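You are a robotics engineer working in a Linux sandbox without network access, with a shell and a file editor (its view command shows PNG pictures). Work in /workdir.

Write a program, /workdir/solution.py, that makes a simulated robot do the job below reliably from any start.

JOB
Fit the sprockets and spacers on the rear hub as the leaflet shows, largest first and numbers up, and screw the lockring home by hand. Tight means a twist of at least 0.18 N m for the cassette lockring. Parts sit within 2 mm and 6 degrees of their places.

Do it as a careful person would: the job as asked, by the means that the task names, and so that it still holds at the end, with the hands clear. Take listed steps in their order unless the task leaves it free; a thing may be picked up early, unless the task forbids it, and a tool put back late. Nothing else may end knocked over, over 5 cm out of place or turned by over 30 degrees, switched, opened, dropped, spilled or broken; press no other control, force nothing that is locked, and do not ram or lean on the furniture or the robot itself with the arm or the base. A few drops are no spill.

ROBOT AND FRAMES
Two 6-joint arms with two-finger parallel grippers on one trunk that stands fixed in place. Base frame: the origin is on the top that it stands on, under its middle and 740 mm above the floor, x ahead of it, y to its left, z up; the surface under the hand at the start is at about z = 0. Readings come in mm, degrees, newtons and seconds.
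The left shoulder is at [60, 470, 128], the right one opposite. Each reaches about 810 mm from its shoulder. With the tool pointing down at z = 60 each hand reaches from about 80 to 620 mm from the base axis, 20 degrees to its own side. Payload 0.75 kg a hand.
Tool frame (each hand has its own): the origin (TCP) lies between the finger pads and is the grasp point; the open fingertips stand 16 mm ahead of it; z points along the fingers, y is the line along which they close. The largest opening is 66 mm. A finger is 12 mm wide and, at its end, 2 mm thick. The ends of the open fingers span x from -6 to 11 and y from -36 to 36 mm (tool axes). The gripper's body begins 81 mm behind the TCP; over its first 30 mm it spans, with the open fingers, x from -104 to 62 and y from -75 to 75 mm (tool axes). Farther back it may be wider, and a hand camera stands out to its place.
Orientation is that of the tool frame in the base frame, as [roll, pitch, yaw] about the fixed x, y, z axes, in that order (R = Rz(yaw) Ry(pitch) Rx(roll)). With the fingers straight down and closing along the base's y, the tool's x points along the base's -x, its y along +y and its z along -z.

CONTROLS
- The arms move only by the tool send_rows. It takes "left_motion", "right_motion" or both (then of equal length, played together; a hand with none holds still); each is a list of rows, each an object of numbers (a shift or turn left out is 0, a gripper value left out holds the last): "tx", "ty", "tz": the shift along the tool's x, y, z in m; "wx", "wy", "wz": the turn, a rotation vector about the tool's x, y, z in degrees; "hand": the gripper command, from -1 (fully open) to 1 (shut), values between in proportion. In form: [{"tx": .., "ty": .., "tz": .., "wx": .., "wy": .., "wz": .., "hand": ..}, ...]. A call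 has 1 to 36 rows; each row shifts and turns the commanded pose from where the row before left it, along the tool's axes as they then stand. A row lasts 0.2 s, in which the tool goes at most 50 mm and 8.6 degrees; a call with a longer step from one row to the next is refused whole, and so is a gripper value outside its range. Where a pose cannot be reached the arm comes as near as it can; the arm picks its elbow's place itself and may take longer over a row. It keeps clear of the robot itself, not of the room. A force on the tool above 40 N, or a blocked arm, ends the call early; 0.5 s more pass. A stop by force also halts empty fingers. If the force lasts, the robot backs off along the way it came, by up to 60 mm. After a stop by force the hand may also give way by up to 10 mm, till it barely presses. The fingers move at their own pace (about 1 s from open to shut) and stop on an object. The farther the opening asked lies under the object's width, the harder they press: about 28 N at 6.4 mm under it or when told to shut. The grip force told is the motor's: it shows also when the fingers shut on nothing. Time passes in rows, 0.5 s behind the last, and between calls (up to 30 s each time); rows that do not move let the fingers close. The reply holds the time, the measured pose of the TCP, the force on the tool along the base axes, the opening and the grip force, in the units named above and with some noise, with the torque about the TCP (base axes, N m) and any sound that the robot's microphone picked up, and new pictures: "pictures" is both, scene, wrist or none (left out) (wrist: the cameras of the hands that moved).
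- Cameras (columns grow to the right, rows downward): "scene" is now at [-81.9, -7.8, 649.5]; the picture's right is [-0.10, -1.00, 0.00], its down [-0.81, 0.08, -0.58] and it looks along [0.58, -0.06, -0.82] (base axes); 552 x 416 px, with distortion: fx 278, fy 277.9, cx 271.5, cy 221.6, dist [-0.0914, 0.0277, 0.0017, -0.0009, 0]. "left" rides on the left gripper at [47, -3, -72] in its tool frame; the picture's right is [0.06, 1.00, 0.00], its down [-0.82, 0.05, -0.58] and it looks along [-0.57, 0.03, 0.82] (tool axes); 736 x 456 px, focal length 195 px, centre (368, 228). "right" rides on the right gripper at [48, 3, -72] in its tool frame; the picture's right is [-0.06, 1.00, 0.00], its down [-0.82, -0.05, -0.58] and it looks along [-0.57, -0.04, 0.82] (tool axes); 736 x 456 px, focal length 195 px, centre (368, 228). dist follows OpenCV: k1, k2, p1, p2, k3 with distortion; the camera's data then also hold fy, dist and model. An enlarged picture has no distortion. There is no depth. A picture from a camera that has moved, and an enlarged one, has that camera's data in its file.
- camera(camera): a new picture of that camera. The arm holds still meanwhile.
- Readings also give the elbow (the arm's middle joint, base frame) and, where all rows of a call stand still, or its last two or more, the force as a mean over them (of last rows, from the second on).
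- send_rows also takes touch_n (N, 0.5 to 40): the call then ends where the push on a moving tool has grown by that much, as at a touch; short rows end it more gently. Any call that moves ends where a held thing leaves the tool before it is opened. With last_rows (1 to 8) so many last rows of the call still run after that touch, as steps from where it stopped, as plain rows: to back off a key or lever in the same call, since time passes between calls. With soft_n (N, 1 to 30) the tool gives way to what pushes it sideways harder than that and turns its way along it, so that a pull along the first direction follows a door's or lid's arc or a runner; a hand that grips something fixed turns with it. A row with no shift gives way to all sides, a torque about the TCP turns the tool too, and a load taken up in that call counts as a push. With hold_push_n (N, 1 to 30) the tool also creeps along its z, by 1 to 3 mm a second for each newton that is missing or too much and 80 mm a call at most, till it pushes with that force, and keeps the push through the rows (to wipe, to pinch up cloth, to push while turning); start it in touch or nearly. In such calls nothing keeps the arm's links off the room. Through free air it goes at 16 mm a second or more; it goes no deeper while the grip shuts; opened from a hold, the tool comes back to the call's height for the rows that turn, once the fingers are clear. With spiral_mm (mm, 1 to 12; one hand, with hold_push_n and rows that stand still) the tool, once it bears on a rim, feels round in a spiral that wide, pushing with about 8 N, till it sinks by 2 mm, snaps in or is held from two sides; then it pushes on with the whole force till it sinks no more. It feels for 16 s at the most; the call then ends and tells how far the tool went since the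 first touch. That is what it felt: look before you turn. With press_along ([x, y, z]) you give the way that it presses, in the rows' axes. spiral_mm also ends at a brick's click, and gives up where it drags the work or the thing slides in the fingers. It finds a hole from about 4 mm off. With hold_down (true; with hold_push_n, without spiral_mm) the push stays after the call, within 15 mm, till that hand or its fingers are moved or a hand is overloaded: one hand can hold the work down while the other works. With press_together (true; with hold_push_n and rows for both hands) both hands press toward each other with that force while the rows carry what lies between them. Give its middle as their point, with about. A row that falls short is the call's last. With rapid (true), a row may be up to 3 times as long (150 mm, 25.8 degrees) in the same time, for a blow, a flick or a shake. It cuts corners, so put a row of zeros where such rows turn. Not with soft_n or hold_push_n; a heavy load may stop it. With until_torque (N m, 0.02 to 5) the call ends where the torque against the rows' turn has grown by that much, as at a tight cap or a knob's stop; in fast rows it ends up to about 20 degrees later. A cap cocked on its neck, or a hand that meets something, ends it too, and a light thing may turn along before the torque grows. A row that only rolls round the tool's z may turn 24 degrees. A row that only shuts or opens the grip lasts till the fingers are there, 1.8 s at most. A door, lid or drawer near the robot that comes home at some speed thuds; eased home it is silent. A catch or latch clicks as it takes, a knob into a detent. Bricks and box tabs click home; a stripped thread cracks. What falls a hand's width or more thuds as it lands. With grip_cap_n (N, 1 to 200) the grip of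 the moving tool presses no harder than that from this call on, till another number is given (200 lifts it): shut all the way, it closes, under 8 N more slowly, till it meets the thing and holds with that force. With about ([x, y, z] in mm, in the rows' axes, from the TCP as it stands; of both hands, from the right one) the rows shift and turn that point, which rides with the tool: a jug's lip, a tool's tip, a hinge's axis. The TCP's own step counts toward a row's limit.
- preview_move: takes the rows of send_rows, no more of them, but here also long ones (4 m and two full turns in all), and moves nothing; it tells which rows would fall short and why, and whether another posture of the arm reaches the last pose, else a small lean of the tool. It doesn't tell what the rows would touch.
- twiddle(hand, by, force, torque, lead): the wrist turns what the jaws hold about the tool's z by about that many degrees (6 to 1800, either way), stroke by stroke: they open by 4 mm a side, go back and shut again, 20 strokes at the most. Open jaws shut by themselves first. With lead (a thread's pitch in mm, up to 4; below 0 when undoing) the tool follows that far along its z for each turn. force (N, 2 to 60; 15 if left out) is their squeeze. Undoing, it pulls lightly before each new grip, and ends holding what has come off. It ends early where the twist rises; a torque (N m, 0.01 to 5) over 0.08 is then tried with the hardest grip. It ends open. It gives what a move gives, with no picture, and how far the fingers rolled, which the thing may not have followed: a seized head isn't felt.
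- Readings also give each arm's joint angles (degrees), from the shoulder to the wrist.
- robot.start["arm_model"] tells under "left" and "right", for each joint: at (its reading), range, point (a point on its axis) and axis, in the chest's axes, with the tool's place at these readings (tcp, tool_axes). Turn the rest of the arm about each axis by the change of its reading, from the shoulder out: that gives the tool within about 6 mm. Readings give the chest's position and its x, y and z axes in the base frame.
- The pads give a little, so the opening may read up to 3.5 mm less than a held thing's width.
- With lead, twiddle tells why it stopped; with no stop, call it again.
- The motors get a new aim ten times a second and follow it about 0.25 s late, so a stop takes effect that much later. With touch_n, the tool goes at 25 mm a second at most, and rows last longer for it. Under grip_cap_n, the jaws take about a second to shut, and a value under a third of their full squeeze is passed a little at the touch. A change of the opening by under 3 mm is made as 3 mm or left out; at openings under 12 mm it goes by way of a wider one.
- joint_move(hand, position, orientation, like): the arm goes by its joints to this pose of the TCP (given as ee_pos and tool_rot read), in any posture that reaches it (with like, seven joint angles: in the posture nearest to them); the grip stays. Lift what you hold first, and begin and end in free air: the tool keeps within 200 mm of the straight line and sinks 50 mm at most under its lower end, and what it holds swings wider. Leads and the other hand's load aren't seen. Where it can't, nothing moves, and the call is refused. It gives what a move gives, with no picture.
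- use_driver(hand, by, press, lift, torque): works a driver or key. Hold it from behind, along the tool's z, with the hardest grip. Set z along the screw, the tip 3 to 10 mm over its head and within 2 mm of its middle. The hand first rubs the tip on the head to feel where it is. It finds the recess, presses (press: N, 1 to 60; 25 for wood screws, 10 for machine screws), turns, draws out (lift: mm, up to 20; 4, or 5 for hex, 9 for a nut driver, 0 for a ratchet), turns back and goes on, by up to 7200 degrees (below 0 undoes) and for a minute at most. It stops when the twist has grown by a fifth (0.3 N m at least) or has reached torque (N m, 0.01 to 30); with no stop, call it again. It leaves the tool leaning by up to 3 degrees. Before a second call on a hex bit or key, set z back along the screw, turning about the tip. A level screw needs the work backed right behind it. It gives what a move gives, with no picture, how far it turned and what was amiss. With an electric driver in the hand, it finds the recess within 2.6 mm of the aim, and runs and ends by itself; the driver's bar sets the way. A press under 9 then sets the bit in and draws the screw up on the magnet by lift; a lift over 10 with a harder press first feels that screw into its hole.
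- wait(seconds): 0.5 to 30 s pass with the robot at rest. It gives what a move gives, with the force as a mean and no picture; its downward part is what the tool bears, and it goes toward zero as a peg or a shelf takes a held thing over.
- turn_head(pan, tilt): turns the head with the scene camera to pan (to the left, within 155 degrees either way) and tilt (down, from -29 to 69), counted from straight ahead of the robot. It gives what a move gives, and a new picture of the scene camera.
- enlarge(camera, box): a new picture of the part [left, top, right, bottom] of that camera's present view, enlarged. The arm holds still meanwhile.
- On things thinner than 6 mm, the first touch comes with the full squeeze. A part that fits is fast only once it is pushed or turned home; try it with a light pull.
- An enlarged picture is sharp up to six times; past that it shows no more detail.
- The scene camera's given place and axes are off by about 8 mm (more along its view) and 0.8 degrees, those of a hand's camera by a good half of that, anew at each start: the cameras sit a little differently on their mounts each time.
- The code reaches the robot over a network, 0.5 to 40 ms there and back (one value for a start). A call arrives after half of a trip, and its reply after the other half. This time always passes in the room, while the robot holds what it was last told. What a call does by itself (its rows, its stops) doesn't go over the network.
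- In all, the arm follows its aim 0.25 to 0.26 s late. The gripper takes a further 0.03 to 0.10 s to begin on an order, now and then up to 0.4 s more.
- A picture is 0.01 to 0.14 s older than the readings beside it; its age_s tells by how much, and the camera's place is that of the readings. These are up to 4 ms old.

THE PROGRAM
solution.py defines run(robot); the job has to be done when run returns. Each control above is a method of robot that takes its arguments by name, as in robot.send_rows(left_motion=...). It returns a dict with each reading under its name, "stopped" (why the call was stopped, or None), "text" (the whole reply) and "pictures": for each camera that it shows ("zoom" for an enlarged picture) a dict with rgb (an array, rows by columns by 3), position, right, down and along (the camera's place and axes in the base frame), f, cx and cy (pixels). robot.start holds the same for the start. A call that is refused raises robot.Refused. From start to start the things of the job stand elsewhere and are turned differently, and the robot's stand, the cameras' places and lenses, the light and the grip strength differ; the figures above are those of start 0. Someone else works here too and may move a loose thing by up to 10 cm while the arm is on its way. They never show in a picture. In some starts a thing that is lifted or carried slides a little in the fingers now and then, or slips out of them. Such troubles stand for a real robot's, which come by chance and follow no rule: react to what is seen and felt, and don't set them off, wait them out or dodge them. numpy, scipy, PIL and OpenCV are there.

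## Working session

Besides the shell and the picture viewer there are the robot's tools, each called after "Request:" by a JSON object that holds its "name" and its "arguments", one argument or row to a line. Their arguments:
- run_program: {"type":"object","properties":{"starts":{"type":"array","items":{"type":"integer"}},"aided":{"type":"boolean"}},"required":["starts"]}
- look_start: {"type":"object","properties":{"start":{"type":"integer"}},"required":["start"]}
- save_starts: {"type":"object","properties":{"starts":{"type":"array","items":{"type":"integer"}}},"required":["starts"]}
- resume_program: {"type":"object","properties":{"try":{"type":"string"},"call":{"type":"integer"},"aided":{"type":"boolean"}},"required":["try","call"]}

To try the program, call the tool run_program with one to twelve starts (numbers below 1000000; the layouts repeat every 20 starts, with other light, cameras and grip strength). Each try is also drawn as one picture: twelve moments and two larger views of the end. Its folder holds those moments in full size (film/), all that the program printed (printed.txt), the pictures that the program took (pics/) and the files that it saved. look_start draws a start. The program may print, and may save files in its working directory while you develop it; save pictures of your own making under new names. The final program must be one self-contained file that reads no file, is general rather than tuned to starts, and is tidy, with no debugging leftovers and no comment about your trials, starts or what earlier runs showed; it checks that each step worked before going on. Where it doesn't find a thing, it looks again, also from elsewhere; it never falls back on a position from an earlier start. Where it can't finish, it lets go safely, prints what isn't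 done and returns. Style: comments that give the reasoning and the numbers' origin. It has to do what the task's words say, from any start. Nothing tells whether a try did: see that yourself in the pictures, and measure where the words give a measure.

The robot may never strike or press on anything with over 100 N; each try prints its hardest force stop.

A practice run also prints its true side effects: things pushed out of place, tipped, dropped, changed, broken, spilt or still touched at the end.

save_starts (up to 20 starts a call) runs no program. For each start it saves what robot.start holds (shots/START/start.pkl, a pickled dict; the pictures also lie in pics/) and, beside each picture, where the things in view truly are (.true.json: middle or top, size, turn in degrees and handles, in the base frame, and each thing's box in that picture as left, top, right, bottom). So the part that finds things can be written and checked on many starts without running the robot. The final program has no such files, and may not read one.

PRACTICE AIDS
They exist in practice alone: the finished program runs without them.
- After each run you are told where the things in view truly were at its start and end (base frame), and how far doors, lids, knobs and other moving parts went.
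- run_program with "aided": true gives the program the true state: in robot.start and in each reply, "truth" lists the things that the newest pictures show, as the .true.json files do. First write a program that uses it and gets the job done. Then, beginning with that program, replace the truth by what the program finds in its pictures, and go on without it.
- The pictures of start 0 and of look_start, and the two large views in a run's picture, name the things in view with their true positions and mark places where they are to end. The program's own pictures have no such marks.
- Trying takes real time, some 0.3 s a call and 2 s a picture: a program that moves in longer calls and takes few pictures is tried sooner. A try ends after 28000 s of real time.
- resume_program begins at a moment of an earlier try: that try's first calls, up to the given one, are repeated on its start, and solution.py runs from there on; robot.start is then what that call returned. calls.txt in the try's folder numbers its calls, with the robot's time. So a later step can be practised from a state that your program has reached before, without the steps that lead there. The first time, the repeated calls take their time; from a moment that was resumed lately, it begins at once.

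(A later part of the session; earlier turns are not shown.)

```bash
cd /workdir && cat src/f_parts.py src/a_geom.py
```

```text
# ---------------------------------------------------------------------------
# The parts and the ways to hold them
# ---------------------------------------------------------------------------

class Grip:
    """A way to take a ring.

    The tool's point `pad` (x, z) goes to the ring's point `hold` (along the hand's heading,
    across it, up); by default that is the fingertips' lowest corner.  The shut fingers then
    stand `width` apart.  `play` is how much lower and higher the ring may safely sit in them.
    """

    def __init__(self, hold, width, lean, camera_ahead=True, pad=None, play=(-2.5, 2.2), wedged=False):
        x, z = pad or (-1.7 if camera_ahead else 8.3, TIP)
        self.pad = np.array([x, 0, z])
        self.tool = pose(hold, hand_axes(0, lean * DEG, camera_ahead)) @ pose(-self.pad)
        self.width, self.play, self.wedged = width, play, wedged
        self.side, self.depth = np.sign(hold[1]), -hold[2]
        self.open = min(width + 11, 66)

    def at(self, ring, heading, ahead=0.0, above=0.0):
        """The tool's pose at a ring, or so far ahead of and above that."""
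        return ring @ flat_pose(0, 0, 0, heading - yaw_of(ring)) @ flat_pose(ahead, 0, above) @ self.tool

    def release(self, arm, above):
        """Open the fingers and take them off the ring."""
        arm.grip(min(self.width + 8, 66))
        for way in [(8, 0, 0)] * self.wedged + [(0, 0, above)]:
            arm.move(arm.tool() @ inverse(self.tool) @ pose(way) @ self.tool, 10)

    def fingers(self, tool):
        """Points on the ends of the open fingers."""
        return apply(tool, [(3, side * self.open / 2, z) for side in (-1, 1) for z in (TIP, self.pad[2])])


class Hold:
    """A ring in the fingers; `ring` is its pose in the tool's frame."""

    def __init__(self, grip, ring, heading):
        self.grip, self.bearing, self.taken_at = grip, heading - yaw_of(ring), ring[2, 3]
        self.ring = self.meant = inverse(grip.at(ring, heading)) @ ring
        # A ring goes over a post tilted.  Held by its wall, it has that side high, so that
        # pressing down levels it; held across, it has the side away from the hand high.
        self.way = flat_pose(0, 0, 0, self.bearing + grip.side * 90 * DEG)

    def holds(self, arm):
        """Whether the fingers stand as far apart as they should with the ring between them."""
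        return abs(arm.opening - self.grip.width) < min(4.0, 0.6 * self.grip.width)

    def over(self, post, ahead, across, above, tilt):
        """The tool pose that holds the ring so far from a post's top; `ahead` is toward its high side."""
        ring = post @ self.way @ pose((ahead, across, above), turn((0, -tilt * DEG, 0))) @ inverse(self.way)
        return ring @ inverse(self.ring)

    def against(self, post, tool):
        """The ring's pose against a post, in those same directions."""
        return inverse(post @ self.way) @ tool @ self.ring @ self.way


BORE = 16.8  # the mean radius of the bores


class Part:
    """A ring-shaped part; its origin is the middle of its underside.

    `sides` holds the edges of its top and of its underside, outline first, and `rough` circles that fit it at any turn.
    `radius` is that of its top and `reach` its greatest.  `home` is where it is laid
    out and `seat` the height at which it belongs on the hub.  `boss` is how far a collar
    or thread stands out under its rim.  If it lies upside down, `flipped` is set and
    `pose` is the one that puts the rim where it is.
    """

    teeth = boss = 0

    def __init__(self, name, radius, thickness, home, seat, grip):
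        self.name, self.thickness, self.seat, self.grip = name, thickness, seat, grip
        self.radius = self.reach = radius
        self.home = self.pose = flat_pose(*home)
        self.side = "left" if home[1] >= 0 else "right"
        self.hold, self.flipped = None, False
        self.fetches = []  # where the fingertips have gone for it after it strayed

    @property
    def shape(self):
        return self.sides[-1 if self.flipped else 0]

    def reversal(self):
        """The motion that turns it over and leaves its rim in place."""
        return pose(UP * (self.thickness + self.boss), np.diag([-1, 1, -1]))

    def post(self, place, turned):
        """The pose for it at a place.  Sprockets are laid out in line with the hub's
        splines and keep that turn; a plain ring may take any."""
        return flat_pose(*place, 0.0 if self.teeth else turned)

    def underside(self):
        return np.vstack([circle(self.reach - 3, 0, 12).points, circle(BORE + 2, 0, 8).points])

    def stray_grips(self):
        """Grips with one finger in the bore and one outside; the shallower ones work on the bare mat."""
        wall = self.radius - BORE
        return [Grip((lean / 9 - 5, side * (BORE + wall / 2), low), wall - 1, lean, camera_ahead)
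                for low in {self.thickness - 5, max(self.thickness - 5, -1)}
                for lean in (3, 18, 33) for side in (-1, 1) for camera_ahead in (True, False)]


class Sprocket(Part):
    def __init__(self, name, count, thickness, peg, seat, grip, boss=0):
        pitch = 6.35 / np.sin(np.pi / count)  # the radius of the pitch circle
        super().__init__(name, pitch + 0.4, thickness, (*peg, RIB_TOP), seat, grip)
        self.teeth, self.boss = count, boss
        self.sides = [[teeth(count, thickness, 2), bore(z)] for z in (thickness, thickness + boss)]
        self.rough = [circle(radius, thickness, points, hole=hole, tint=tint) for tint in (greyness, None)
                      for radius, points, hole in ((pitch - 0.9, 24, False), (BORE, 12, True))]


class Cluster(Sprocket):
    """The three largest sprockets, of 28, 24 and 21 teeth, which are joined."""

    def __init__(self, peg, seat):
        # They are too wide for the hand and are taken by their wall, the inner finger
        # 5 mm down the bore.  That leaves 7 mm of the bore free for the hub.
        super().__init__("sprocket cluster", 21, 12.2, peg, seat, Grip((-4.8, 29.3, 7.4), 27.5, 8, play=(-1.2, 3)))
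        self.reach = 59
        self.sides = [[teeth(28, 2.2, 2.2), teeth(21, 12.2, 0), bore(12.2)]]
        self.rough.append(circle(55.8, 2.2, 24, tint=greyness))


class Spacer(Part):
    def __init__(self, name, peg, seat):
        super().__init__(name, 20.85, 2.8, (*peg, RIB_TOP), seat, Grip((-1.5, 0, -4.2), 40.4, 24))
        self.sides = [[circle(20.85, 2.8, 72, tint=redness, wall=2.8),
                       circle(17.6, 2.8, 72, hole=True, tint=redness, wall=2.8)]]
        self.rough = [circle(22.5, 2.8, 24, tint=redness), circle(16.0, 2.8, 24, hole=True, tint=redness)]


class Lockring(Part):
    boss = 7

    def __init__(self, place, seat):
        # It is held upright and on the axis of the wrist, which turns it.
        super().__init__("lockring", 19.6, 13.5, (*place, BOARD_TOP), seat, Grip((0, 0, 9.5), 37.6, 0, False, (0, TIP)))
        self.sides = [[circle(19.6, 13.4, 60), circle(10.5, 13.5, 48, hole=True)],
                      [circle(19.6, 13.4, 24), circle(10.4, 20.5, 36, hole=True), circle(13.75, 20.5, 72)]]
        self.rough = [circle(19.6, 13.4, 24, tint=goldness), circle(10.5, 13.4, 16, hole=True)]

    def stray_grips(self):
        return [Grip((lean / 9 - 5, 0, 8), 37.6, lean, camera_ahead)
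                for lean in (3, 18, 33) for camera_ahead in (True, False)]


def cassette():
    """The parts in the leaflet's order.  The hand leans so that its camera looks down on them."""
    # The 17-tooth is 70 mm across, 4 more than the hand opens.  The open fingers reach past its
    # middle and are drawn back until it wedges between their rear edges.
    wedge = Grip((4.5, 0, -1.5), 65, 35, pad=(-8.4, -3), wedged=True)
    return [Cluster(PEGS[0], 122),
            Spacer("first spacer", PEGS[1], 134),
            Sprocket("17-tooth sprocket", 17, 2, PEGS[2], 137, wedge),
            Spacer("second spacer", PEGS[3], 139),
            Sprocket("15-tooth sprocket", 15, 2, PEGS[4], 142, Grip((-1.5, 0, -4.5), 61.7, 28)),
            Spacer("third spacer", PEGS[5], 144),
            Sprocket("13-tooth sprocket", 13, 2, PEGS[6], 147, Grip((-1.5, 0, -4.2), 53.8, 28)),
            # The fingertips must stay above the collar's foot, or they stand on the 13-tooth.
            Sprocket("collared sprocket", 11, 5, PEGS[7], 149, Grip((-1.5, 0, 0.8), 45.8, 28, play=(-1.2, 1.7)), 3),
            Lockring((-82, 0), 147)]


class Relief:
    """How high the board and the things on it stand, on a grid of millimetres, with 2 to spare."""

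    def __init__(self, parts, board):
        discs = [(HUB_PLACE, 30, 116), (HUB_PLACE, 17.5, HUB_TOP)]  # the flanges and the splines
        for place, radius in (((0, 0, 0), 55), ((60, 470, 0), 100), ((60, -470, 0), 100)):  # the trunk and the shoulders
            discs.append((apply(inverse(board), place)[:2], radius, 400))
        for peg in PEGS:
            discs += [(peg, 22, RIB_TOP), (peg, 15, PEG_TOP)]
        for part in parts:
            x, y, z = part.pose[:3, 3]
            discs += [((x, y), part.reach, z + min(part.thickness, 7.2)), ((x, y), part.radius, z + part.thickness)]
        x, y = np.ogrid[-700:700, -700:700]
        self.tops = np.where(x > 200, 265.0, 0.0) + 0 * y  # the leaflet stands behind the board
        for (u, v), half, top in (((0, 0), BOARD_HALF, BOARD_TOP), (HUB_PLACE, (51, 61), 38), (HUB_PLACE, (42, 52), 48)):
            self.tops = np.maximum(self.tops, top * ((np.abs(x - u) < half[0]) & (np.abs(y - v) < half[1])))
        for (u, v), radius, top in discs:
            self.tops = np.maximum(self.tops, top * (np.hypot(x - u, y - v) < radius + 2))

    def under(self, points):
        cells = np.clip(np.rint(points[..., :2]).astype(int) + 700, 0, 1399)
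        return self.tops[cells[..., 0], cells[..., 1]]

    def clearance(self, tool, opening):
        """How far the hand stays clear.  Its tips may touch; farther up it should keep some way off."""
        sections = [(16, (-2, 8.5), (0, 3)), (0, (-7.5, 12), (0, 9)), (-18, (-14, 0, 15), (0, 17)),
                    (-35, (-21, 0, 19), (0, 26)), (-60, (-24, 0, 24), (0, 24, 47))]
        fingers = [(x, side * (opening / 2 + y), z) for z, xs, ys in sections for x in xs for y in ys for side in (-1, 1)]
        # The gripper's body is a cross: the fingers' rail, a block on one side and the camera on the other.
        rail = [(x, y, -81) for x in np.linspace(-28, 28, 5) for y in np.linspace(-75, 75, 11)]
        block = [(x, y, -81) for x in np.linspace(-104, -40, 6) for y in np.linspace(-26, 26, 5)]
        camera = [(x, y, -60) for x in (38, 52, 66) for y in (-16, 0, 16)]
        hand = np.array(fingers + rail + block + camera)
        points = apply(tool, hand)
        return np.min(points[:, 2] - self.under(points) - np.clip(0.15 * (TIP - hand[:, 2]), 0, 8) + 3)
import itertools

import cv2
import numpy as np
from scipy.optimize import least_squares
from scipy.spatial.transform import Rotation

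DEG = np.pi / 180
UP = np.array([0.0, 0.0, 1.0])


# ---------------------------------------------------------------------------
# Poses: 4 x 4 matrices in mm.  A twist is a shift and a rotation vector (rad).
# ---------------------------------------------------------------------------

def turn(vector):
    return cv2.Rodrigues(np.asarray(vector, float))[0]


def turn_vector(matrix):
    return Rotation.from_matrix(matrix).as_rotvec()


def pose(place=(0, 0, 0), axes=None):
    T = np.eye(4)
    T[:3, 3] = place
    if axes is not None:
        T[:3, :3] = axes
    return T


def flat_pose(x, y, z, yaw=0.0):
    return pose((x, y, z), turn(UP * yaw))


def inverse(T):
    return pose(-T[:3, :3].T @ T[:3, 3], T[:3, :3].T)


def apply(T, points):
    return np.asarray(points) @ T[:3, :3].T + T[:3, 3]


def nudged(T, twist):
    """T moved by a twist in its own axes."""
    return T @ pose(twist[:3], turn(twist[3:]))


def twist_between(A, B):
    """The twist that nudges A into B."""
    D = inverse(A) @ B
    return np.r_[D[:3, 3], turn_vector(D[:3, :3])]


def raised(T, height):
    return pose(UP * height) @ T


def nearest_rotation(columns):
    U, _, V = np.linalg.svd(np.array(columns, float).T)
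    return U @ V


def yaw_of(T):
    return np.arctan2(T[1, 0] - T[0, 1], T[0, 0] + T[1, 1])


def tilt_of(T):
    return np.arccos(np.clip(T[2, 2], -1, 1))


def wrapped(angle, period=2 * np.pi):
    return (angle + period / 2) % period - period / 2


def spread(mm, degrees):
    """Six standard deviations of a twist."""
    return np.r_[np.broadcast_to(mm, 3), np.broadcast_to(degrees, 3) * DEG]


def polar(radius, angle):
    return np.stack([radius * np.cos(angle), radius * np.sin(angle)], -1)
```

```bash
cd /workdir && cat src/e_cal.py src/g_see.py
```

```text
# ---------------------------------------------------------------------------
# Getting about, and calibrating a hand against the board
# ---------------------------------------------------------------------------

TRAVEL_HEIGHT = HUB_TOP + 27  # of the fingertips: clears the hub with a part in hand and a sagging arm


def aloft(tool):
    return raised(tool, max(0.0, TRAVEL_HEIGHT - tips_of(tool)[2]))


def azimuth(arm, place):
    """The direction from the arm's shoulder to a place."""
    x, y = np.asarray(place[:2]) - apply(inverse(arm.board), arm.pivots[0])[:2]
    return np.arctan2(y, x)


def overhead(arm, tool):
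    """That pose, raised to the travel height.  Where the arm does not reach it, the hand leans a little."""
    tool = aloft(tool)
    across = np.r_[polar(1, azimuth(arm, tips_of(tool)) - 90 * DEG), 0]
    leaning = [tips_at(tips_of(tool), turn(across * lean * DEG) @ tool[:3, :3]) for lean in (0, 6, -6, 12, -12, 18)]
    return next((goal for goal in leaning if arm.posture(goal) is not None), tool)


def rise(arm):
    if tips_of(arm.tool())[2] < TRAVEL_HEIGHT - 8:
        arm.move(overhead(arm, arm.tool()))


def travel(arm, goal, **options):
    """Go to a pose: straight if it is close by, else up, over everything and down."""
    if tips_of(goal)[2] >= TRAVEL_HEIGHT:
        goal = overhead(arm, goal)
    twist = twist_between(arm.tool(), goal)
    if np.linalg.norm(twist[:3]) > 45 or np.linalg.norm(twist[3:]) > 20 * DEG:
        q = arm.posture(overhead(arm, goal))
        if q is None:
            raise Trouble("the %s arm cannot reach that far" % arm.side)
        rise(arm)
        arm.go(arm.swing(q), **options)
    arm.move(goal, **options)


def settle(arm, goal, across, height):
    """Move slowly, and correct until the fingertips are within so many mm: the joints stick and slip."""
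    for attempt in range(8):
        miss = tips_of(arm.tool()) - tips_of(goal)
        square = np.linalg.norm(twist_between(arm.tool(), goal)[3:]) < 2 * DEG
        if square and np.linalg.norm(miss[:2]) < across and abs(miss[2]) < height:
            return
        if attempt and arm.force[2] > 9:
            break  # the fingers rest on something
        if attempt and square and np.linalg.norm(miss) < 6:
            arm.go([arm.trimmed(goal)])
        else:
            arm.move(goal, 4)
    log('   not settled', tips_of(arm.tool()) - tips_of(goal), arm.force)  # dbg


def park(arm, camera_ahead=True):
    """Put the hand to its own side, high up and out of the other's way."""
    axes = hand_axes(-0.1 * arm.sign, 0.35, camera_ahead)
    rise(arm)
    arm.go(arm.swing(arm.posture(inverse(arm.board) @ pose((270, 280 * arm.sign, 230), axes))))


def reaches(arm, goals, room):
    return all(arm.room(arm.posture(goal)) > room for goal in goals)


def heading_for(arm, goals, preferred):
    """The heading near the preferred one that keeps the joints well off their limits at all `goals`."""
    def merit(heading):
        postures = [arm.posture(goal) for goal in goals(heading)]
        room = min(arm.room(q) for q in postures)
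        if room < 0:
            return -np.inf
        return min(room, 8 * DEG) - 0.2 * abs(heading - preferred)
    for span in (40, 176):
        best = max(preferred + np.arange(-span, span + 1, 8) * DEG, key=merit)
        if merit(best) > -np.inf:
            return best
    raise Trouble("the %s arm finds no posture" % arm.side)


# Where the left hand looks at the board from (mirrored for the right): the place of the
# fingertips, heading, lean, camera ahead.  They vary every joint over its working range.
STATIONS = [(-70, 120, 230, 10, 0, False), (-90, 170, 140, 60, -15, False), (-60, 110, 200, -60, 5, False),
            (-50, 40, 200, 0, 25, False), (-20, 40, 200, 30, 30, True), (-40, 170, 130, 40, 20, True),
            (20, 170, 140, 70, 0, True)]


def sight(arm, shot, search):
    """What a picture tells of the camera's pose against the board."""
    view = arm.view_from(*shot)
    fit = fit_board(view, search)
    log('   station share %.2f found %d' % (fit.share, fit.found))  # dbg
    return shot[1], inverse(fit.pose) @ view.camera, fit.root


def calibrate(arm):
    """Look at the board from several postures until the hand's true place is known.  True if it is."""
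    shots, pairs, sights = [], [], []
    arm.calibration = np.zeros_like(arm.calibration)
    for x, y, z, heading, lean, camera_ahead in STATIONS:
        place = (x, y * arm.sign, z)
        axes = hand_axes(azimuth(arm, place) + arm.sign * heading * DEG, lean * DEG, camera_ahead)
        q = arm.posture(tips_at(place, axes))
        if q is None:
            continue
        arm.go(arm.swing(q))
        picture = arm.robot.camera(camera=arm.side)["pictures"][arm.side]
        pairs.append((arm.reading, camera_pose(picture)))
        shots.append((picture, arm.joints_for(picture, arm.q), arm.opening))
        # The hand starts up to 6 degrees off; each picture narrows that down.
        sights.append(sight(arm, shots[-1], (8, 6, 4, 4, 2, 2, 2)[len(sights)]))
        arm.calibrate(sights)
    arm.reconcile(pairs)
    shots = [(picture, arm.joints_for(picture, q), opening) for picture, q, opening in shots]
    arm.calibrate([(shot[1], *seen[1:]) for shot, seen in zip(shots, sights)])
    # Fit all pictures again, from where the calibration now puts them.
    misses = arm.calibrate([sight(arm, shot, 0) for shot in shots])
    log(arm.side, 'calibrated', misses)  # dbg
    # Right fits agree to within some 6 standard deviations; a wrong edge is off by tens.
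    return len(misses) >= 5 and misses.max() < 15


# ---------------------------------------------------------------------------
# Seeing the parts.  A right fit finds 50 to 95 % of its edge points, a wrong one under 40.
# ---------------------------------------------------------------------------

REACHES = (3, 2, 1.2, 0.7, 0.4, 0.4)


def apart(A, B):
    """The level distance between two poses, or between a stack of poses and one."""
    return np.linalg.norm(A[..., :2, 3] - B[:2, 3], axis=-1)


def likeliest(view, shape, poses, slack, count=1):
    """The poses that score best, with a slack in mm."""
    pixels = max(1.0, slack * view.scale(poses[len(poses) // 2, :3, 3]))
    return poses[np.argsort(-view.score(shape, poses, pixels))[:count]]


def scattered(centre, doubt, count):
    """Motions that scatter a thing at random round the pose `centre`."""
    twists = np.random.default_rng(0).normal(size=(count, 6)) * doubt
    poses = np.tile(np.eye(4), (count, 1, 1))
    poses[:, :3, :3], poses[:, :3, 3] = Rotation.from_rotvec(twists[:, 3:]).as_matrix(), twists[:, :3]
    return centre @ poses @ inverse(centre)


def best_of(fits):
    return max(fits, key=lambda fit: fit.found)


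def see_hub(view, hub):
    """The hub's place, if its nut shows: the vise slides by a millimetre or so in its frame."""
    shifts = np.arange(-2.4, 2.5, 0.3)
    start, = likeliest(view, NUT, np.array([flat_pose(x, y, 0) @ hub for x in shifts for y in shifts]), 0.0)
    fit = Fit([(view, NUT)], start, spread((0.5, 0.5, 0.1), (0.01, 0.01, 1)), (0.4, 0.3))
    note(view, NUT, fit, 'hub')  # dbg
    return flat_pose(*fit.pose[:2, 3], HUB_TOP) if fit.share > 0.35 else hub


def see_at_home(view, part):
    """Fit a part that lies level in its place, give or take its play on the peg."""
    shifts = np.arange(-4, 4.1)
    turns = yaw_of(part.pose) + np.arange(-9, 10, 3) * DEG if part.teeth else (0.0,)
    poses = np.array([part.home @ flat_pose(x, y, 0, a) for x in shifts for y in shifts for a in turns])
    start, = likeliest(view, part.sides[0], poses, 0.6)
    return Fit([(view, part.sides[0])], start, spread((3, 3, 0.7), (0.5, 0.5, 5)), REACHES[2:])


def see_on_hub(view, part, hub):
    """Fit a part that sits level on the hub, at any height.  The hub fills the bore, so that is left out."""
    shape = part.shape if isinstance(part, Lockring) else part.shape[:-1]
    # A toothed outline is easily mistaken for those under it, so it is only tried on the hub's axis.
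    shifts = (0.0,) if part.teeth else np.arange(-2, 2.1, 0.5)
    poses = np.array([flat_pose(x, y, z - HUB_TOP) @ hub
                      for x in shifts for y in shifts for z in np.arange(part.seat - 1, HUB_TOP + 2)])
    return best_of(Fit([(view, shape)], start, spread((1, 1, 3), 3), REACHES[2:])
                   for start in likeliest(view, shape, poses, 0.3, 3))


def see_in_hand(view, part, guess, pad):
    """Fit a held part, which may have slid, or swung about the finger pads."""
    def fit_from(start):
        return Fit([(view, part.shape)], start, spread(3, 6), REACHES)
    near = fit_from(guess)
    if near.share > 0.7:
        return near
    starts = list(likeliest(view, part.shape, scattered(pad, spread((2, 1, 2), (6, 8, 3)), 4000) @ guess, 0.8, 5))
    if part.teeth:
        starts += [guess @ flat_pose(0, 0, 0, a * DEG) for a in (-16, -12, -8, -4, 4, 8, 12, 16)]
    other = best_of(map(fit_from, starts))
    # A ring looks much the same at the mirrored tilt, so another pose must be clearly better.
    return other if other.found > 1.2 * near.found else near


def see_anyhow(view, part, poses):
    """Fit a part at any tilt and turn, from the likeliest of many rough poses."""
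    top = part.sides[0]

    def fit_from(start, shape):
        return Fit([(view, shape)], start, spread(5, 10), REACHES)
    fits = []
    for start in likeliest(view, part.rough, poses, 3.2, 8):
        start = Fit([(view, part.rough if part.teeth else top)], start, spread(6, 12), (5, 4, 3)).pose
        if part.teeth:
            turns = np.array([flat_pose(0, 0, 0, a * DEG) for a in np.arange(0, 54, 1.5)])
            start, = likeliest(view, top[:-1], start @ turns, 1.0)
        fits.append(fit_from(start, top))
    fit = best_of(fits)
    if part.teeth:
        # The teeth fit at every pitch; the nine notches of the bore tell which is right.
        turns = np.array([flat_pose(0, 0, 0, k * 2 * np.pi / part.teeth) for k in range(part.teeth)])
        fits = [fit_from(start, top) for start in likeliest(view, top, fit.pose @ turns, 0.3, 6)]
        # Where the pattern repeats, the part has most likely turned least.
        fit = max(fits, key=lambda fit: fit.found - 2 * abs(wrapped(yaw_of(fit.pose) - yaw_of(part.pose))))
    return fit


def see_hanging(view, part, hub):
    """Fit a part that has not gone down over the splines and hangs on their top, more or less askew."""
    fits = [see_anyhow(view, part, scattered(hub, spread(mm, (tilt, tilt, 0)), 6000) @ hub)
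            for mm, tilt in ((4, 9), (7, 25))]
    # Plain circles lose a small sprocket among the larger ones under it, so its teeth are tried too.
    poses = scattered(hub, spread(1.5, 6), 8000) @ hub
    starts = likeliest(view, part.shape, poses, 0.8, 8)
    return best_of(fits + [Fit([(view, part.shape)], start, spread(3, 6), REACHES) for start in starts])


def see_number(view, part, T):
    """How plainly a number shows on a sprocket's face, its angle from where it belongs, and how much is in view."""
    root = part.radius - 4.5  # just inside the gaps between the teeth
    x, y = np.meshgrid(*[np.arange(-root, root, 0.25)] * 2)
    face = (np.hypot(x, y) > 18.4) & (np.hypot(x, y) < root)
    pixels = view.project(apply(T, np.dstack([x, y, part.thickness + 0 * x])))
    seen = face & view.shows(pixels)
    light = (seen * np.log(view.colour(pixels).mean(-1) + 10)).astype(np.float32)
    # Its strokes are dark and under 1.5 mm wide, and it fills some 5 mm square, toward -x.
    strokes = seen * cv2.morphologyEx(light, cv2.MORPH_BLACKHAT, np.ones((7, 7)))
    plainness = cv2.blur(np.clip(strokes - 0.04, 0, 0.2), (20, 20))
    at = np.unravel_index(plainness.argmax(), plainness.shape)
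    return plainness[at], np.arctan2(-y[at], -x[at]), seen.sum() / face.sum()


def see_side(view, part, fit):
    """From a fit of the part's top: a better fit, and whether it lies upside down (as before, if that does not show).

    A number also tells which tooth is which.
    """
    if part.boss:
        starts = [fit.pose @ flat_pose(0, 0, z) for z in (0, -part.boss, part.boss)]
        tops, undersides = ([Fit([(view, shape)], start, spread(3, 4), REACHES[2:]) for start in starts]
                            for shape in part.sides)
        upright, flipped = best_of([fit] + tops), best_of(undersides)
        log('  upright %d flipped %d' % (upright.found, flipped.found))  # dbg
        # Upside down, the underside's edges find half as many points again as the top's.
        return (flipped, True) if flipped.found > 1.2 * upright.found else (upright, False)
    if part.teeth and not isinstance(part, Cluster):
        plainness, angle, in_view = see_number(view, part, fit.pose)
        log('  number %.3f at %.0f, in view %.2f' % (plainness, angle / DEG, in_view))  # dbg
        # A number scores 0.04 to 0.13 and a blank face under 0.01, or 0.04 with a finger and its shadow on it.
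        if plainness > (0.02 if in_view > 0.95 else 0.05):
            fit.pose = fit.pose @ flat_pose(0, 0, 0, angle - wrapped(angle, 2 * np.pi / part.teeth))
            return fit, False
        if in_view > 0.95:
            return fit, True
    return fit, part.flipped


def resting_poses(part, place, span, relief):
    """Poses in which a part may have come to rest round a place: flat, or leaning on something."""
    shifts = np.arange(-span, span + 1, 3.0)
    places = np.stack(np.meshgrid(shifts, shifts, 0.0), -1).reshape(-1, 3) + np.r_[place, 0]
    tilts = [(0, 0)] + [(tilt, way) for tilt in (12, 25, 40) for way in range(0, 360, 45)]
    stacks = []
    for tilt, way in tilts:
        poses = np.tile(pose(axes=turn(np.r_[polar(tilt * DEG, way * DEG), 0])), (len(places), 1, 1))
        points = apply(poses[0], part.underside())
        poses[:, :3, 3] = places
        poses[:, 2, 3] = np.max(relief.under(places[:, None] + points) - points[:, 2], 1)
        stacks.append(poses)
    # It may also have slid on along the mat, under the rim of another part.
    under = stacks[0].copy()
    under[:, 2, 3] = np.minimum(under[:, 2, 3], BOARD_TOP)
    return stacks + [under]


def changes(before, after, board, part):
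    """Places where the head's camera sees something new of the part's size, the plainest first."""
    cell = 3.0
    x, y = np.meshgrid(np.arange(-400, 200, cell), np.arange(-550, 550, cell), indexing="ij")
    z = BOARD_TOP * ((np.abs(x) < BOARD_HALF[0] + 15) & (np.abs(y) < BOARD_HALF[1] + 10))
    (old, was_lit), (new, lit) = (scene_colours(picture, apply(board, np.dstack([x, y, z]))) for picture in (before, after))
    lit = cv2.erode((lit & was_lit).astype(np.uint8), np.ones((5, 5))) > 0
    new = new * np.median(old[lit] / np.maximum(new[lit], 1), 0)

    def novelty(cells):
        near = np.ones((cells, cells))
        return np.linalg.norm(new - np.clip(new, cv2.erode(old, near), cv2.dilate(old, near)), axis=-1)
    # A colour only counts as new if no cell near by had it.  Beside the board the arms show,
    # and they do not park exactly alike, so there "near by" is wider.
    step = np.where(z > 0, novelty(3), novelty(13))
    change = lit * np.clip(step / 30 - 0.25, 0, 1)
    # The place that the part has left has changed as well.
    eye = apply(inverse(board), after["position"])
    u, v, _ = eye + (part.home[:3, 3] - eye) * (eye[2] - BOARD_TOP) / (eye[2] - part.home[2, 3] - part.thickness / 2)
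    change[np.hypot(x - u, y - v) < 1.15 * part.reach + 8] *= 0.15
    size = 2 * int(part.reach / cell + 1) + 1
    merit = cv2.filter2D(change, -1, cv2.getStructuringElement(cv2.MORPH_ELLIPSE, (size, size)).astype(float))
    places = []
    for _ in range(4):
        at = np.unravel_index(merit.argmax(), merit.shape)
        places.append(np.array([x[at], y[at]]))
        log('   change', places[-1], '%.0f' % merit[at])  # dbg
        merit[np.hypot(x - x[at], y - y[at]) < part.reach + 15] = 0
    return places
```

```bash
cd /workdir && cat dev/ed.py dev/log.py build.sh; cat src/d_models.py; ls runs | tail -12
```

```text
def edit(p, pairs):
    p='/workdir/src/'+p; s=open(p).read()
    for a,b in pairs:
        if isinstance(a,tuple):
            i=s.index(a[0]); j=s.index(a[1],i); s=s[:i]+b+s[j:]
        else:
            assert a in s,(p,a); s=s.replace(a,b)
    open(p,'w').write(s)

import pickle, time, traceback, base64
np.set_printoptions(precision=2, suppress=True, linewidth=170)
class Logged:
    def __init__(s, robot):
        s.r = robot; s.start = robot.start; s.Refused = robot.Refused; s.log = []; s.truth = {}; s.spacers = []; s.hook = None; s.add('start', {}, robot.start); s.notes = []
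    def add(s, name, k, r):
        r = dict(r)
        T = r.get('truth') or []
        for t in T: s.truth[t['name']] = t
        if any('spacer' in t['name'] for t in T): s.spacers = [t for t in T if 'spacer' in t['name']]
        if r.get('pictures'): r['pictures'] = {c: dict(p, rgb=cv2.imencode('.png', np.ascontiguousarray(p['rgb']))[1]) for c, p in r['pictures'].items()}
        s.log.append((name, k, r))
    def __getattr__(s, name):
        def f(**k):
            if s.hook: k = s.hook(name, k)
            r = getattr(s.r, name)(**k); s.add(name, k, r); return r
        return f
    def note(s, kind, **k): s.notes.append((len(s.log) - 1, kind, k))
    def save(s): pickle.dump((s.log, s.notes), open('log.pkl', 'wb'))
def truth(part):
    T = ROBOT.truth
    if 'cassette work board' not in T: return ''
    key = {'17': 'seventeen', '15': 'fifteen', '13': 'thirteen', 'co': 'collared', 'lo': 'lockring', 'sp': 'cluster'}.get(part.name[:2])
    b = np.array(T['cassette work board']['centre']) * [1, 1, 0]
    ts = [t for n, t in T.items() if key in n] if key else ROBOT.spacers
    return 'TRUE ' + ' '.join('(%d %d %d y%d t%d)' % (*(t['centre'] - b), t['yaw'] + 90, t['tilt']) for t in ts)
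def fmt(T): return '[%.2f %.2f %.2f | %.1f %.1f %.1f]' % (*T[:3, 3], *(turn_vector(T @ flat_pose(0, 0, 0, -yaw_of(T)))[:2] / DEG if 0 else turn_vector((T @ flat_pose(0, 0, 0, -yaw_of(T)))[:3, :3])[:2] / DEG), yaw_of(T) / DEG)
LINES = []
def log(*a): LINES.append('%3d ' % (len(ROBOT.log) - 1) + ' '.join(map(str, a)))
def note(view, shape, fit, tag, *more):
    ROBOT.note('fit', cam=view.camera, shape=[(e.points, e.along, e.wall) for e in shape], pose=fit.pose, tag=tag, share=fit.share); log(' %-8s' % tag, fmt(fit.pose), 'sh %.2f' % fit.share, *more)
whole = run
def run(robot):
    global ROBOT
    ROBOT = r = Logged(robot)
    try: experiment(r); log('DONE')
    except (Trouble, Failure) as e: log('FAILED', e)
    except Exception: log(traceback.format_exc()[-900:])
    finally: r.save(); open('lines.txt', 'w').write('\n'.join(LINES) + '\n'); print(LINES[-1])
def snapshot(job):
    return pickle.dumps(dict(arms={s: {k: v for k, v in a.__dict__.items() if k not in ('robot', 'reply')} for s, a in job.arms.items()}, side=job.arm and job.arm.side,
                             poses=[p.pose for p in job.parts], hub=job.hub, board=job.board))
def restore(robot, blob):
    d = pickle.loads(blob); job = Job.__new__(Job); job.robot = robot; job.parts = cassette(); job.arms = {}
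    for s, a in d['arms'].items():
        job.arms[s] = arm = Arm.__new__(Arm); arm.__dict__.update(a); arm.robot = robot; arm.take(robot.start)
    job.arm = job.arms.get(d['side']); job.hub, job.board = d['hub'], d['board']
    for p, T in zip(job.parts, d['poses']): p.pose = T
    return job
#!/bin/bash
# build.sh xN [state file]
cd /workdir; cat src/[a-z]_*.py dev/log.py dev/$1.py > solution.py
if [ -n "$2" ]; then echo "STATE = '$(base64 -w0 $2)'" >> solution.py; fi
python3 -m py_compile solution.py

# ---------------------------------------------------------------------------
# The work board and the parts, measured in enlarged pictures.  The board's frame
# has its origin under the board's middle, on the table, with x away from the robot.
# ---------------------------------------------------------------------------

BOARD_TOP = 30.0
BOARD_HALF = (130.0, 270.0)
PEG_TOP = 52.0
RIB_TOP = 48.0  # the parts rest on ribs round the pegs
PEGS = [(45, 175), (-80, 89), (60, -215), (-80, 157), (-65, -115), (-80, 225), (55, -110), (-65, -210)]
HUB_PLACE = (30.0, 0.0)
HUB_TOP = 153.0
SPLINE_PITCH = 40 * DEG

MAT = polygon(rectangle(129.6, 269.6) + (0.3, 0), BOARD_TOP, 5, 5, tint=blueness)
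FRAME = polygon(rectangle(49.15, 59.15) + HUB_PLACE, 37.8, 4, 3, tint=lambda rgb: -blueness(rgb))
ROUGH_BOARD = [polygon(rectangle(*BOARD_HALF), BOARD_TOP, 18, 5, tint=blueness),
               merged([circle(13.9, PEG_TOP, 7, peg, tint=woodiness) for peg in PEGS[1:]])]


def teeth(count, z, wall):
    """A sprocket's outline, for a 12.7 mm chain, with a gap toward -y."""
    tip = 6.35 / np.sin(np.pi / count) + 1.7

    def outline(u):
        depth = np.interp(np.abs(u - np.round(u)), [0, .06, .12, .18, .25, .32, .38, .44, .5],
                          [5.16, 4.97, 4.57, 3.62, 2.18, 0.93, 0.05, 0, 0])
        return np.c_[polar(tip - depth, (u / count - 0.25) * 2 * np.pi), z + 0 * u]
    u = np.add.outer(np.arange(count), [-.45, -.3, -.2, -.09, 0, .09, .2, .3, .45]).ravel()
    return Edges(outline(u), outline(u + 0.015) - outline(u - 0.015), wall=wall)


def bore(z):
    """The splined bore: nine notches, one toward -y."""
    points, along = [], []
    for notch in np.arange(9) * SPLINE_PITCH - np.pi / 2:
        for radius, degrees in ((17.44, -5), (17.44, 0), (17.44, 5), (16.25, 15), (16.25, 20), (16.25, 25)):
            points.append(polar(radius, notch + degrees * DEG))
            along.append(polar(1, notch + (degrees - 90) * DEG))
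        for side in (-1, 1):
            points.append(polar(16.9, notch + side * 10.1 * DEG))
            along.append(polar(side, notch + side * 10.1 * DEG))
    flat = np.zeros(len(points))
    return Edges(np.c_[points, flat + z], np.c_[along, flat])


def hexagon(apothem, z):
    return polygon(polar(apothem / np.cos(30 * DEG), (np.arange(6) * 60 - 90) * DEG), z, 0.8, 0.8)


# The axle's nut in the recess of the hub, from the middle of the hub's top.  It shows through a held ring.
NUT = [hexagon(5.65, -2.0), hexagon(6.52, -2.7)]


def scene_colours(picture, points):
    """The colours that the head's camera sees at points of the base frame, and where they tell anything."""
    seen = apply(inverse(camera_pose(picture)), points)
    flat = seen[..., :2] / np.maximum(seen[..., 2:], 1.0)
    square = np.minimum(np.sum(flat ** 2, -1, keepdims=True), 2.0)
    view, distortion = View(picture, np.eye(4)), picture["dist"]
    pixels = view.centre + view.focal * flat * (1 + distortion[0] * square + distortion[1] * square ** 2)
    rgb = view.colour(pixels)
    return rgb, view.shows(pixels) & (rgb.mean(-1) > 35)  # the arms are black


def find_board(picture):
    """How well the head's camera shows a blue board, and its pose in the base frame, to about 15 mm."""
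    cell = 4.0
    x, y = np.meshgrid(np.arange(-100, 800, cell), np.arange(-600, 600, cell), indexing="ij")
    rgb, lit = scene_colours(picture, np.dstack([x, y, BOARD_TOP + 0 * x]))
    blue = np.where(lit, np.where(blueness(rgb) > 0.3, 1.0, -1.0), 0.0).astype(np.float32)
    best = (0.0, None)
    u, v = np.meshgrid(*[np.arange(-85, 86) * cell] * 2, indexing="ij")
    for yaw in np.arange(-30, 31, 2) * DEG:
        beyond = np.maximum(np.abs(u * np.cos(yaw) + v * np.sin(yaw)) - BOARD_HALF[0],
                            np.abs(v * np.cos(yaw) - u * np.sin(yaw)) - BOARD_HALF[1])
        band = (-np.sign(beyond) * (np.abs(beyond) < 24)).astype(np.float32)
        merit = cv2.filter2D(blue, -1, band, borderType=cv2.BORDER_CONSTANT) / np.abs(band).sum()
        at = np.unravel_index(merit.argmax(), merit.shape)
        if merit[at] > best[0]:
            best = (merit[at], flat_pose(x[at], y[at], 0, yaw))
    return best


def fit_board(view, search):
    """Fit the mat and the vise's frame, first trying turns of the camera up to `search` degrees."""
    eye = view.camera[:3, 3]
    far = np.sum(np.cross(FRAME.along, UP) * (eye - FRAME.points), 1) < 0  # the near sides show their foot
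    shape = [MAT, Edges(FRAME.points[far], FRAME.along[far], FRAME.tint)]
    view.hide([(HUB_PLACE[0] + x, HUB_PLACE[1] + y, z) for x in (-32, 32) for y in (-32, 32) for z in (40, HUB_TOP)])
    if not search:
        return Fit([(view, shape)], np.eye(4), spread(40, 10), (2, 1, 1))
    steps = np.arange(-search, search + 0.1, 2) * DEG
    poses = np.array([view.camera @ pose((0, 0, z), turn((a, b, c))) @ inverse(view.camera)
                      for z in (-12, 0, 12) for a in steps for b in steps for c in steps])
    starts = poses[np.argsort(-view.score(ROUGH_BOARD, poses, 4.0))[:4]]
    fits = [Fit([(view, shape)], np.eye(4), spread(40, 10), (10, 6, 3, 1, 1), start) for start in starts]
    return max(fits, key=lambda fit: fit.found)
056_start74
056_start77
056_start78
056_start79
057_start66
057_start68
057_start70
057_start71
057_start75
057_start76
057_start80
057_start86
```

```bash
cd /workdir && grep -n "" runs/057_start80/lines.txt | sed -n '/== *lockring/,$p' | cut -c1-200 | head -70
```

```text
175:262 ==  lockring TRUE (-82 0 37 y0 t0)
176:267  located  [-81.96 0.62 29.88 | -0.1 -0.2 -0.0] sh 0.77
177:275  held     [-80.82 -0.53 30.63 | -0.9 -1.2 -0.0] sh 0.78 moved [ 1.14 -1.15  0.63 -0.89 -1.16 -0.  ] 37.8
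178:275    grip: depth -0.1 tilt 1.3 37.8
179:278  held     [-83.37 0.69 170.68 | 0.5 -0.2 -0.2] sh 0.82 moved [0.02 0.66 0.81 1.13 0.55 0.  ] 37.8
180:281  held     [29.97 1.61 155.10 | 0.2 -0.0 58.2] sh 0.92 moved [ 0.1  -0.19 -0.42 -0.47  0.04 -0.  ] 37.8
181:288   down  [-0.00 -1.57 -1.03 | -0.8 -0.3 0.1] [  8.6 -13.8   9.4]
182:289   turned  -160 [-0.7  0.1 -4. ] [-0.16, -0.04, 0.08] 37.8
183:292 --  lockring TRUE (31 1 158 y258 t0)
184:293  hub      [30.71 0.54 153.00 | -0.0 0.0 -0.0] sh 0.35
185:293  ring     [30.56 0.59 151.94 | 0.0 -0.4 -0.0] sh 0.87
186:303    not settled [ 0.2  -0.2  -0.85] [ 4.7 -6.7  0.3]
187:305  held     [30.73 0.36 152.04 | -0.2 -0.6 -0.0] sh 0.87 moved [ 0.17 -0.23  0.1  -0.25 -0.12 -0.  ] 37.4
188:305    grip: depth 0.8 tilt 0.3 37.4
189:308  held     [29.79 -1.48 152.29 | -0.2 -0.5 0.2] sh 0.87 moved [-0.63  0.83 -2.96  1.01  0.85  0.32] 37.4
190:310  held     [30.44 2.44 157.22 | -1.0 -0.5 -0.1] sh 0.83 moved [ 0.08 -0.05 -0.71 -0.81 -0.33 -0.  ] 37.4
191:318    not settled [-0.21 -0.01  3.32] [-5.9  8.3 -5.8]
192:319 TROUBLE the left arm was stopped: stopped in row 18 (left hand): the held thing left the tool; the commanded pose is now the measured one
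193:321 --  lockring TRUE (23 0 161 y249 t6)
194:323  hub      [30.69 0.52 153.00 | 0.0 0.0 0.0] sh 0.27
195:323  SEATED   [32.97 1.31 151.18 | -0.1 -0.5 0.0] sh 0.16 147
196:323  anyhow   [21.78 -0.20 153.99 | -0.3 -4.4 -6.8] sh 0.88 False TRUE (23 0 161 y249 t6)
197:323   stray grip left [2.78 0.00 24.41 | 0.0 177.0 0.0] heading 180 merit -0.6 True
198:327  anyhow   [23.06 -1.52 157.17 | 0.4 -7.0 -6.8] sh 0.60 False TRUE (23 0 161 y249 t6)
199:330   taken 37.8 [ 0.5 -2.  -1.1] [1.04 -0.77 0.76 | 0.1 0.1 -0.3]
200:332  held     [14.59 -1.19 162.93 | 1.9 -0.7 -9.3] sh 0.62 moved [-1.27  0.53 -2.39 -1.04  4.73 -1.97] 37.8
201:334 TROUBLE the left arm was stopped: stopped in row 6 (left hand): the force on the tool passed its limit at 57 N (the readings are from after the stop); the commanded pose is now the measured on
202:335  held     [-73.77 0.80 154.80 | -0.2 -5.4 135.7] sh 0.66 moved [ 1.68 -0.39  4.7  -4.83 -1.98  0.01] 37.8
203:337 --  lockring TRUE (-74 2 162 y29 t4)
204:339    change [-55.  47.] 167
205:339    change [ 2. 38.] 161
206:339    change [  2. -31.] 161
207:339    change [-91.  47.] 159
208:344  anyhow   [-78.28 77.97 59.28 | -32.1 3.5 -0.5] sh 0.19 False TRUE (-74 2 162 y29 t4)
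209:345  anyhow   [-70.96 81.94 57.18 | -9.9 -20.2 -3.6] sh 0.23 False TRUE (-74 2 162 y29 t4)
210:349  anyhow   [-80.91 73.35 65.56 | -34.4 24.3 2.3] sh 0.19 False TRUE (-74 2 162 y29 t4)
211:350  anyhow   [-78.06 86.73 33.52 | -10.9 8.7 0.3] sh 0.22 False TRUE (-74 2 162 y29 t4)
212:354  anyhow   [-20.02 16.96 41.88 | -2.8 4.9 1.8] sh 0.14 False TRUE (-74 2 162 y29 t4)
213:355  anyhow   [0.03 39.43 30.83 | -1.9 -0.2 -0.0] sh 0.12 False TRUE (-74 2 162 y29 t4)
214:359  anyhow   [-19.69 -27.21 32.27 | 0.8 -1.7 -0.1] sh 0.18 False TRUE (-74 2 162 y29 t4)
215:360  anyhow   [-27.71 -41.47 31.03 | -3.1 -6.1 0.0] sh 0.17 False TRUE (-74 2 162 y29 t4)
216:364  anyhow   [-73.85 81.13 64.10 | -26.6 -32.3 1.5] sh 0.18 False TRUE (-74 2 162 y29 t4)
217:365  anyhow   [-87.27 78.68 60.34 | -14.6 26.2 -2.0] sh 0.21 False TRUE (-74 2 162 y29 t4)
218:369  anyhow   [-83.58 80.81 64.02 | -14.9 31.4 -4.2] sh 0.23 False TRUE (-74 2 162 y29 t4)
219:370  anyhow   [-46.17 7.68 43.82 | -3.8 38.4 1.2] sh 0.24 False TRUE (-74 2 162 y29 t4)
220:374  anyhow   [-77.04 155.54 25.70 | -20.6 2.3 1.0] sh 0.27 False TRUE (-74 2 162 y29 t4)
221:375  anyhow   [-81.08 148.66 57.37 | -16.5 9.4 2.2] sh 0.19 False TRUE (-74 2 162 y29 t4)
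222:382  anyhow   [-70.27 -195.09 59.56 | 12.4 18.8 0.8] sh 0.21 False TRUE (-74 2 162 y29 t4)
223:383  anyhow   [-61.14 -119.04 34.21 | -11.0 3.5 -0.2] sh 0.15 False TRUE (-74 2 162 y29 t4)
224:390  anyhow   [15.84 -8.37 154.44 | -17.7 -4.4 -0.4] sh 0.30 False TRUE (-74 2 162 y29 t4)
225:391  anyhow   [0.18 38.69 26.71 | -12.7 3.6 1.0] sh 0.16 False TRUE (-74 2 162 y29 t4)
226:395  anyhow   [45.94 171.28 33.82 | -16.0 11.5 -1.2] sh 0.30 False TRUE (-74 2 162 y29 t4)
227:396  anyhow   [47.85 172.35 35.23 | 2.9 -2.6 0.1] sh 0.20 False TRUE (-74 2 162 y29 t4)
228:403  anyhow   [51.60 -192.54 65.71 | 25.8 27.5 0.4] sh 0.21 False TRUE (-74 2 162 y29 t4)
229:404  anyhow   [47.57 -114.01 60.15 | -2.9 46.7 -0.1] sh 0.16 False TRUE (-74 2 162 y29 t4)
230:411  anyhow   [-75.47 221.35 25.63 | -24.6 -2.0 -7.9] sh 0.24 False TRUE (-74 2 162 y29 t4)
231:412  anyhow   [-82.13 159.03 29.45 | -4.4 17.2 -1.2] sh 0.24 False TRUE (-74 2 162 y29 t4)
232:419  anyhow   [-71.76 -219.96 71.36 | -30.9 32.0 -1.1] sh 0.16 False TRUE (-74 2 162 y29 t4)
233:420  anyhow   [-69.99 -213.10 58.13 | 3.5 29.5 -0.1] sh 0.16 False TRUE (-74 2 162 y29 t4)
234:426  anyhow   [39.01 173.79 58.31 | -3.4 43.6 -3.0] sh 0.21 False TRUE (-74 2 162 y29 t4)
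235:427  anyhow   [46.68 182.42 55.87 | 15.5 8.2 0.0] sh 0.19 False TRUE (-74 2 162 y29 t4)
236:433  anyhow   [66.19 -210.31 36.34 | -4.3 -20.4 -1.1] sh 0.15 False TRUE (-74 2 162 y29 t4)
237:434  anyhow   [64.45 -214.59 36.33 | 0.6 2.2 -0.1] sh 0.15 False TRUE (-74 2 162 y29 t4)
238:434 FAILED the lockring is not found
239:FAILED the lockring is not found
240:436 DONE
```

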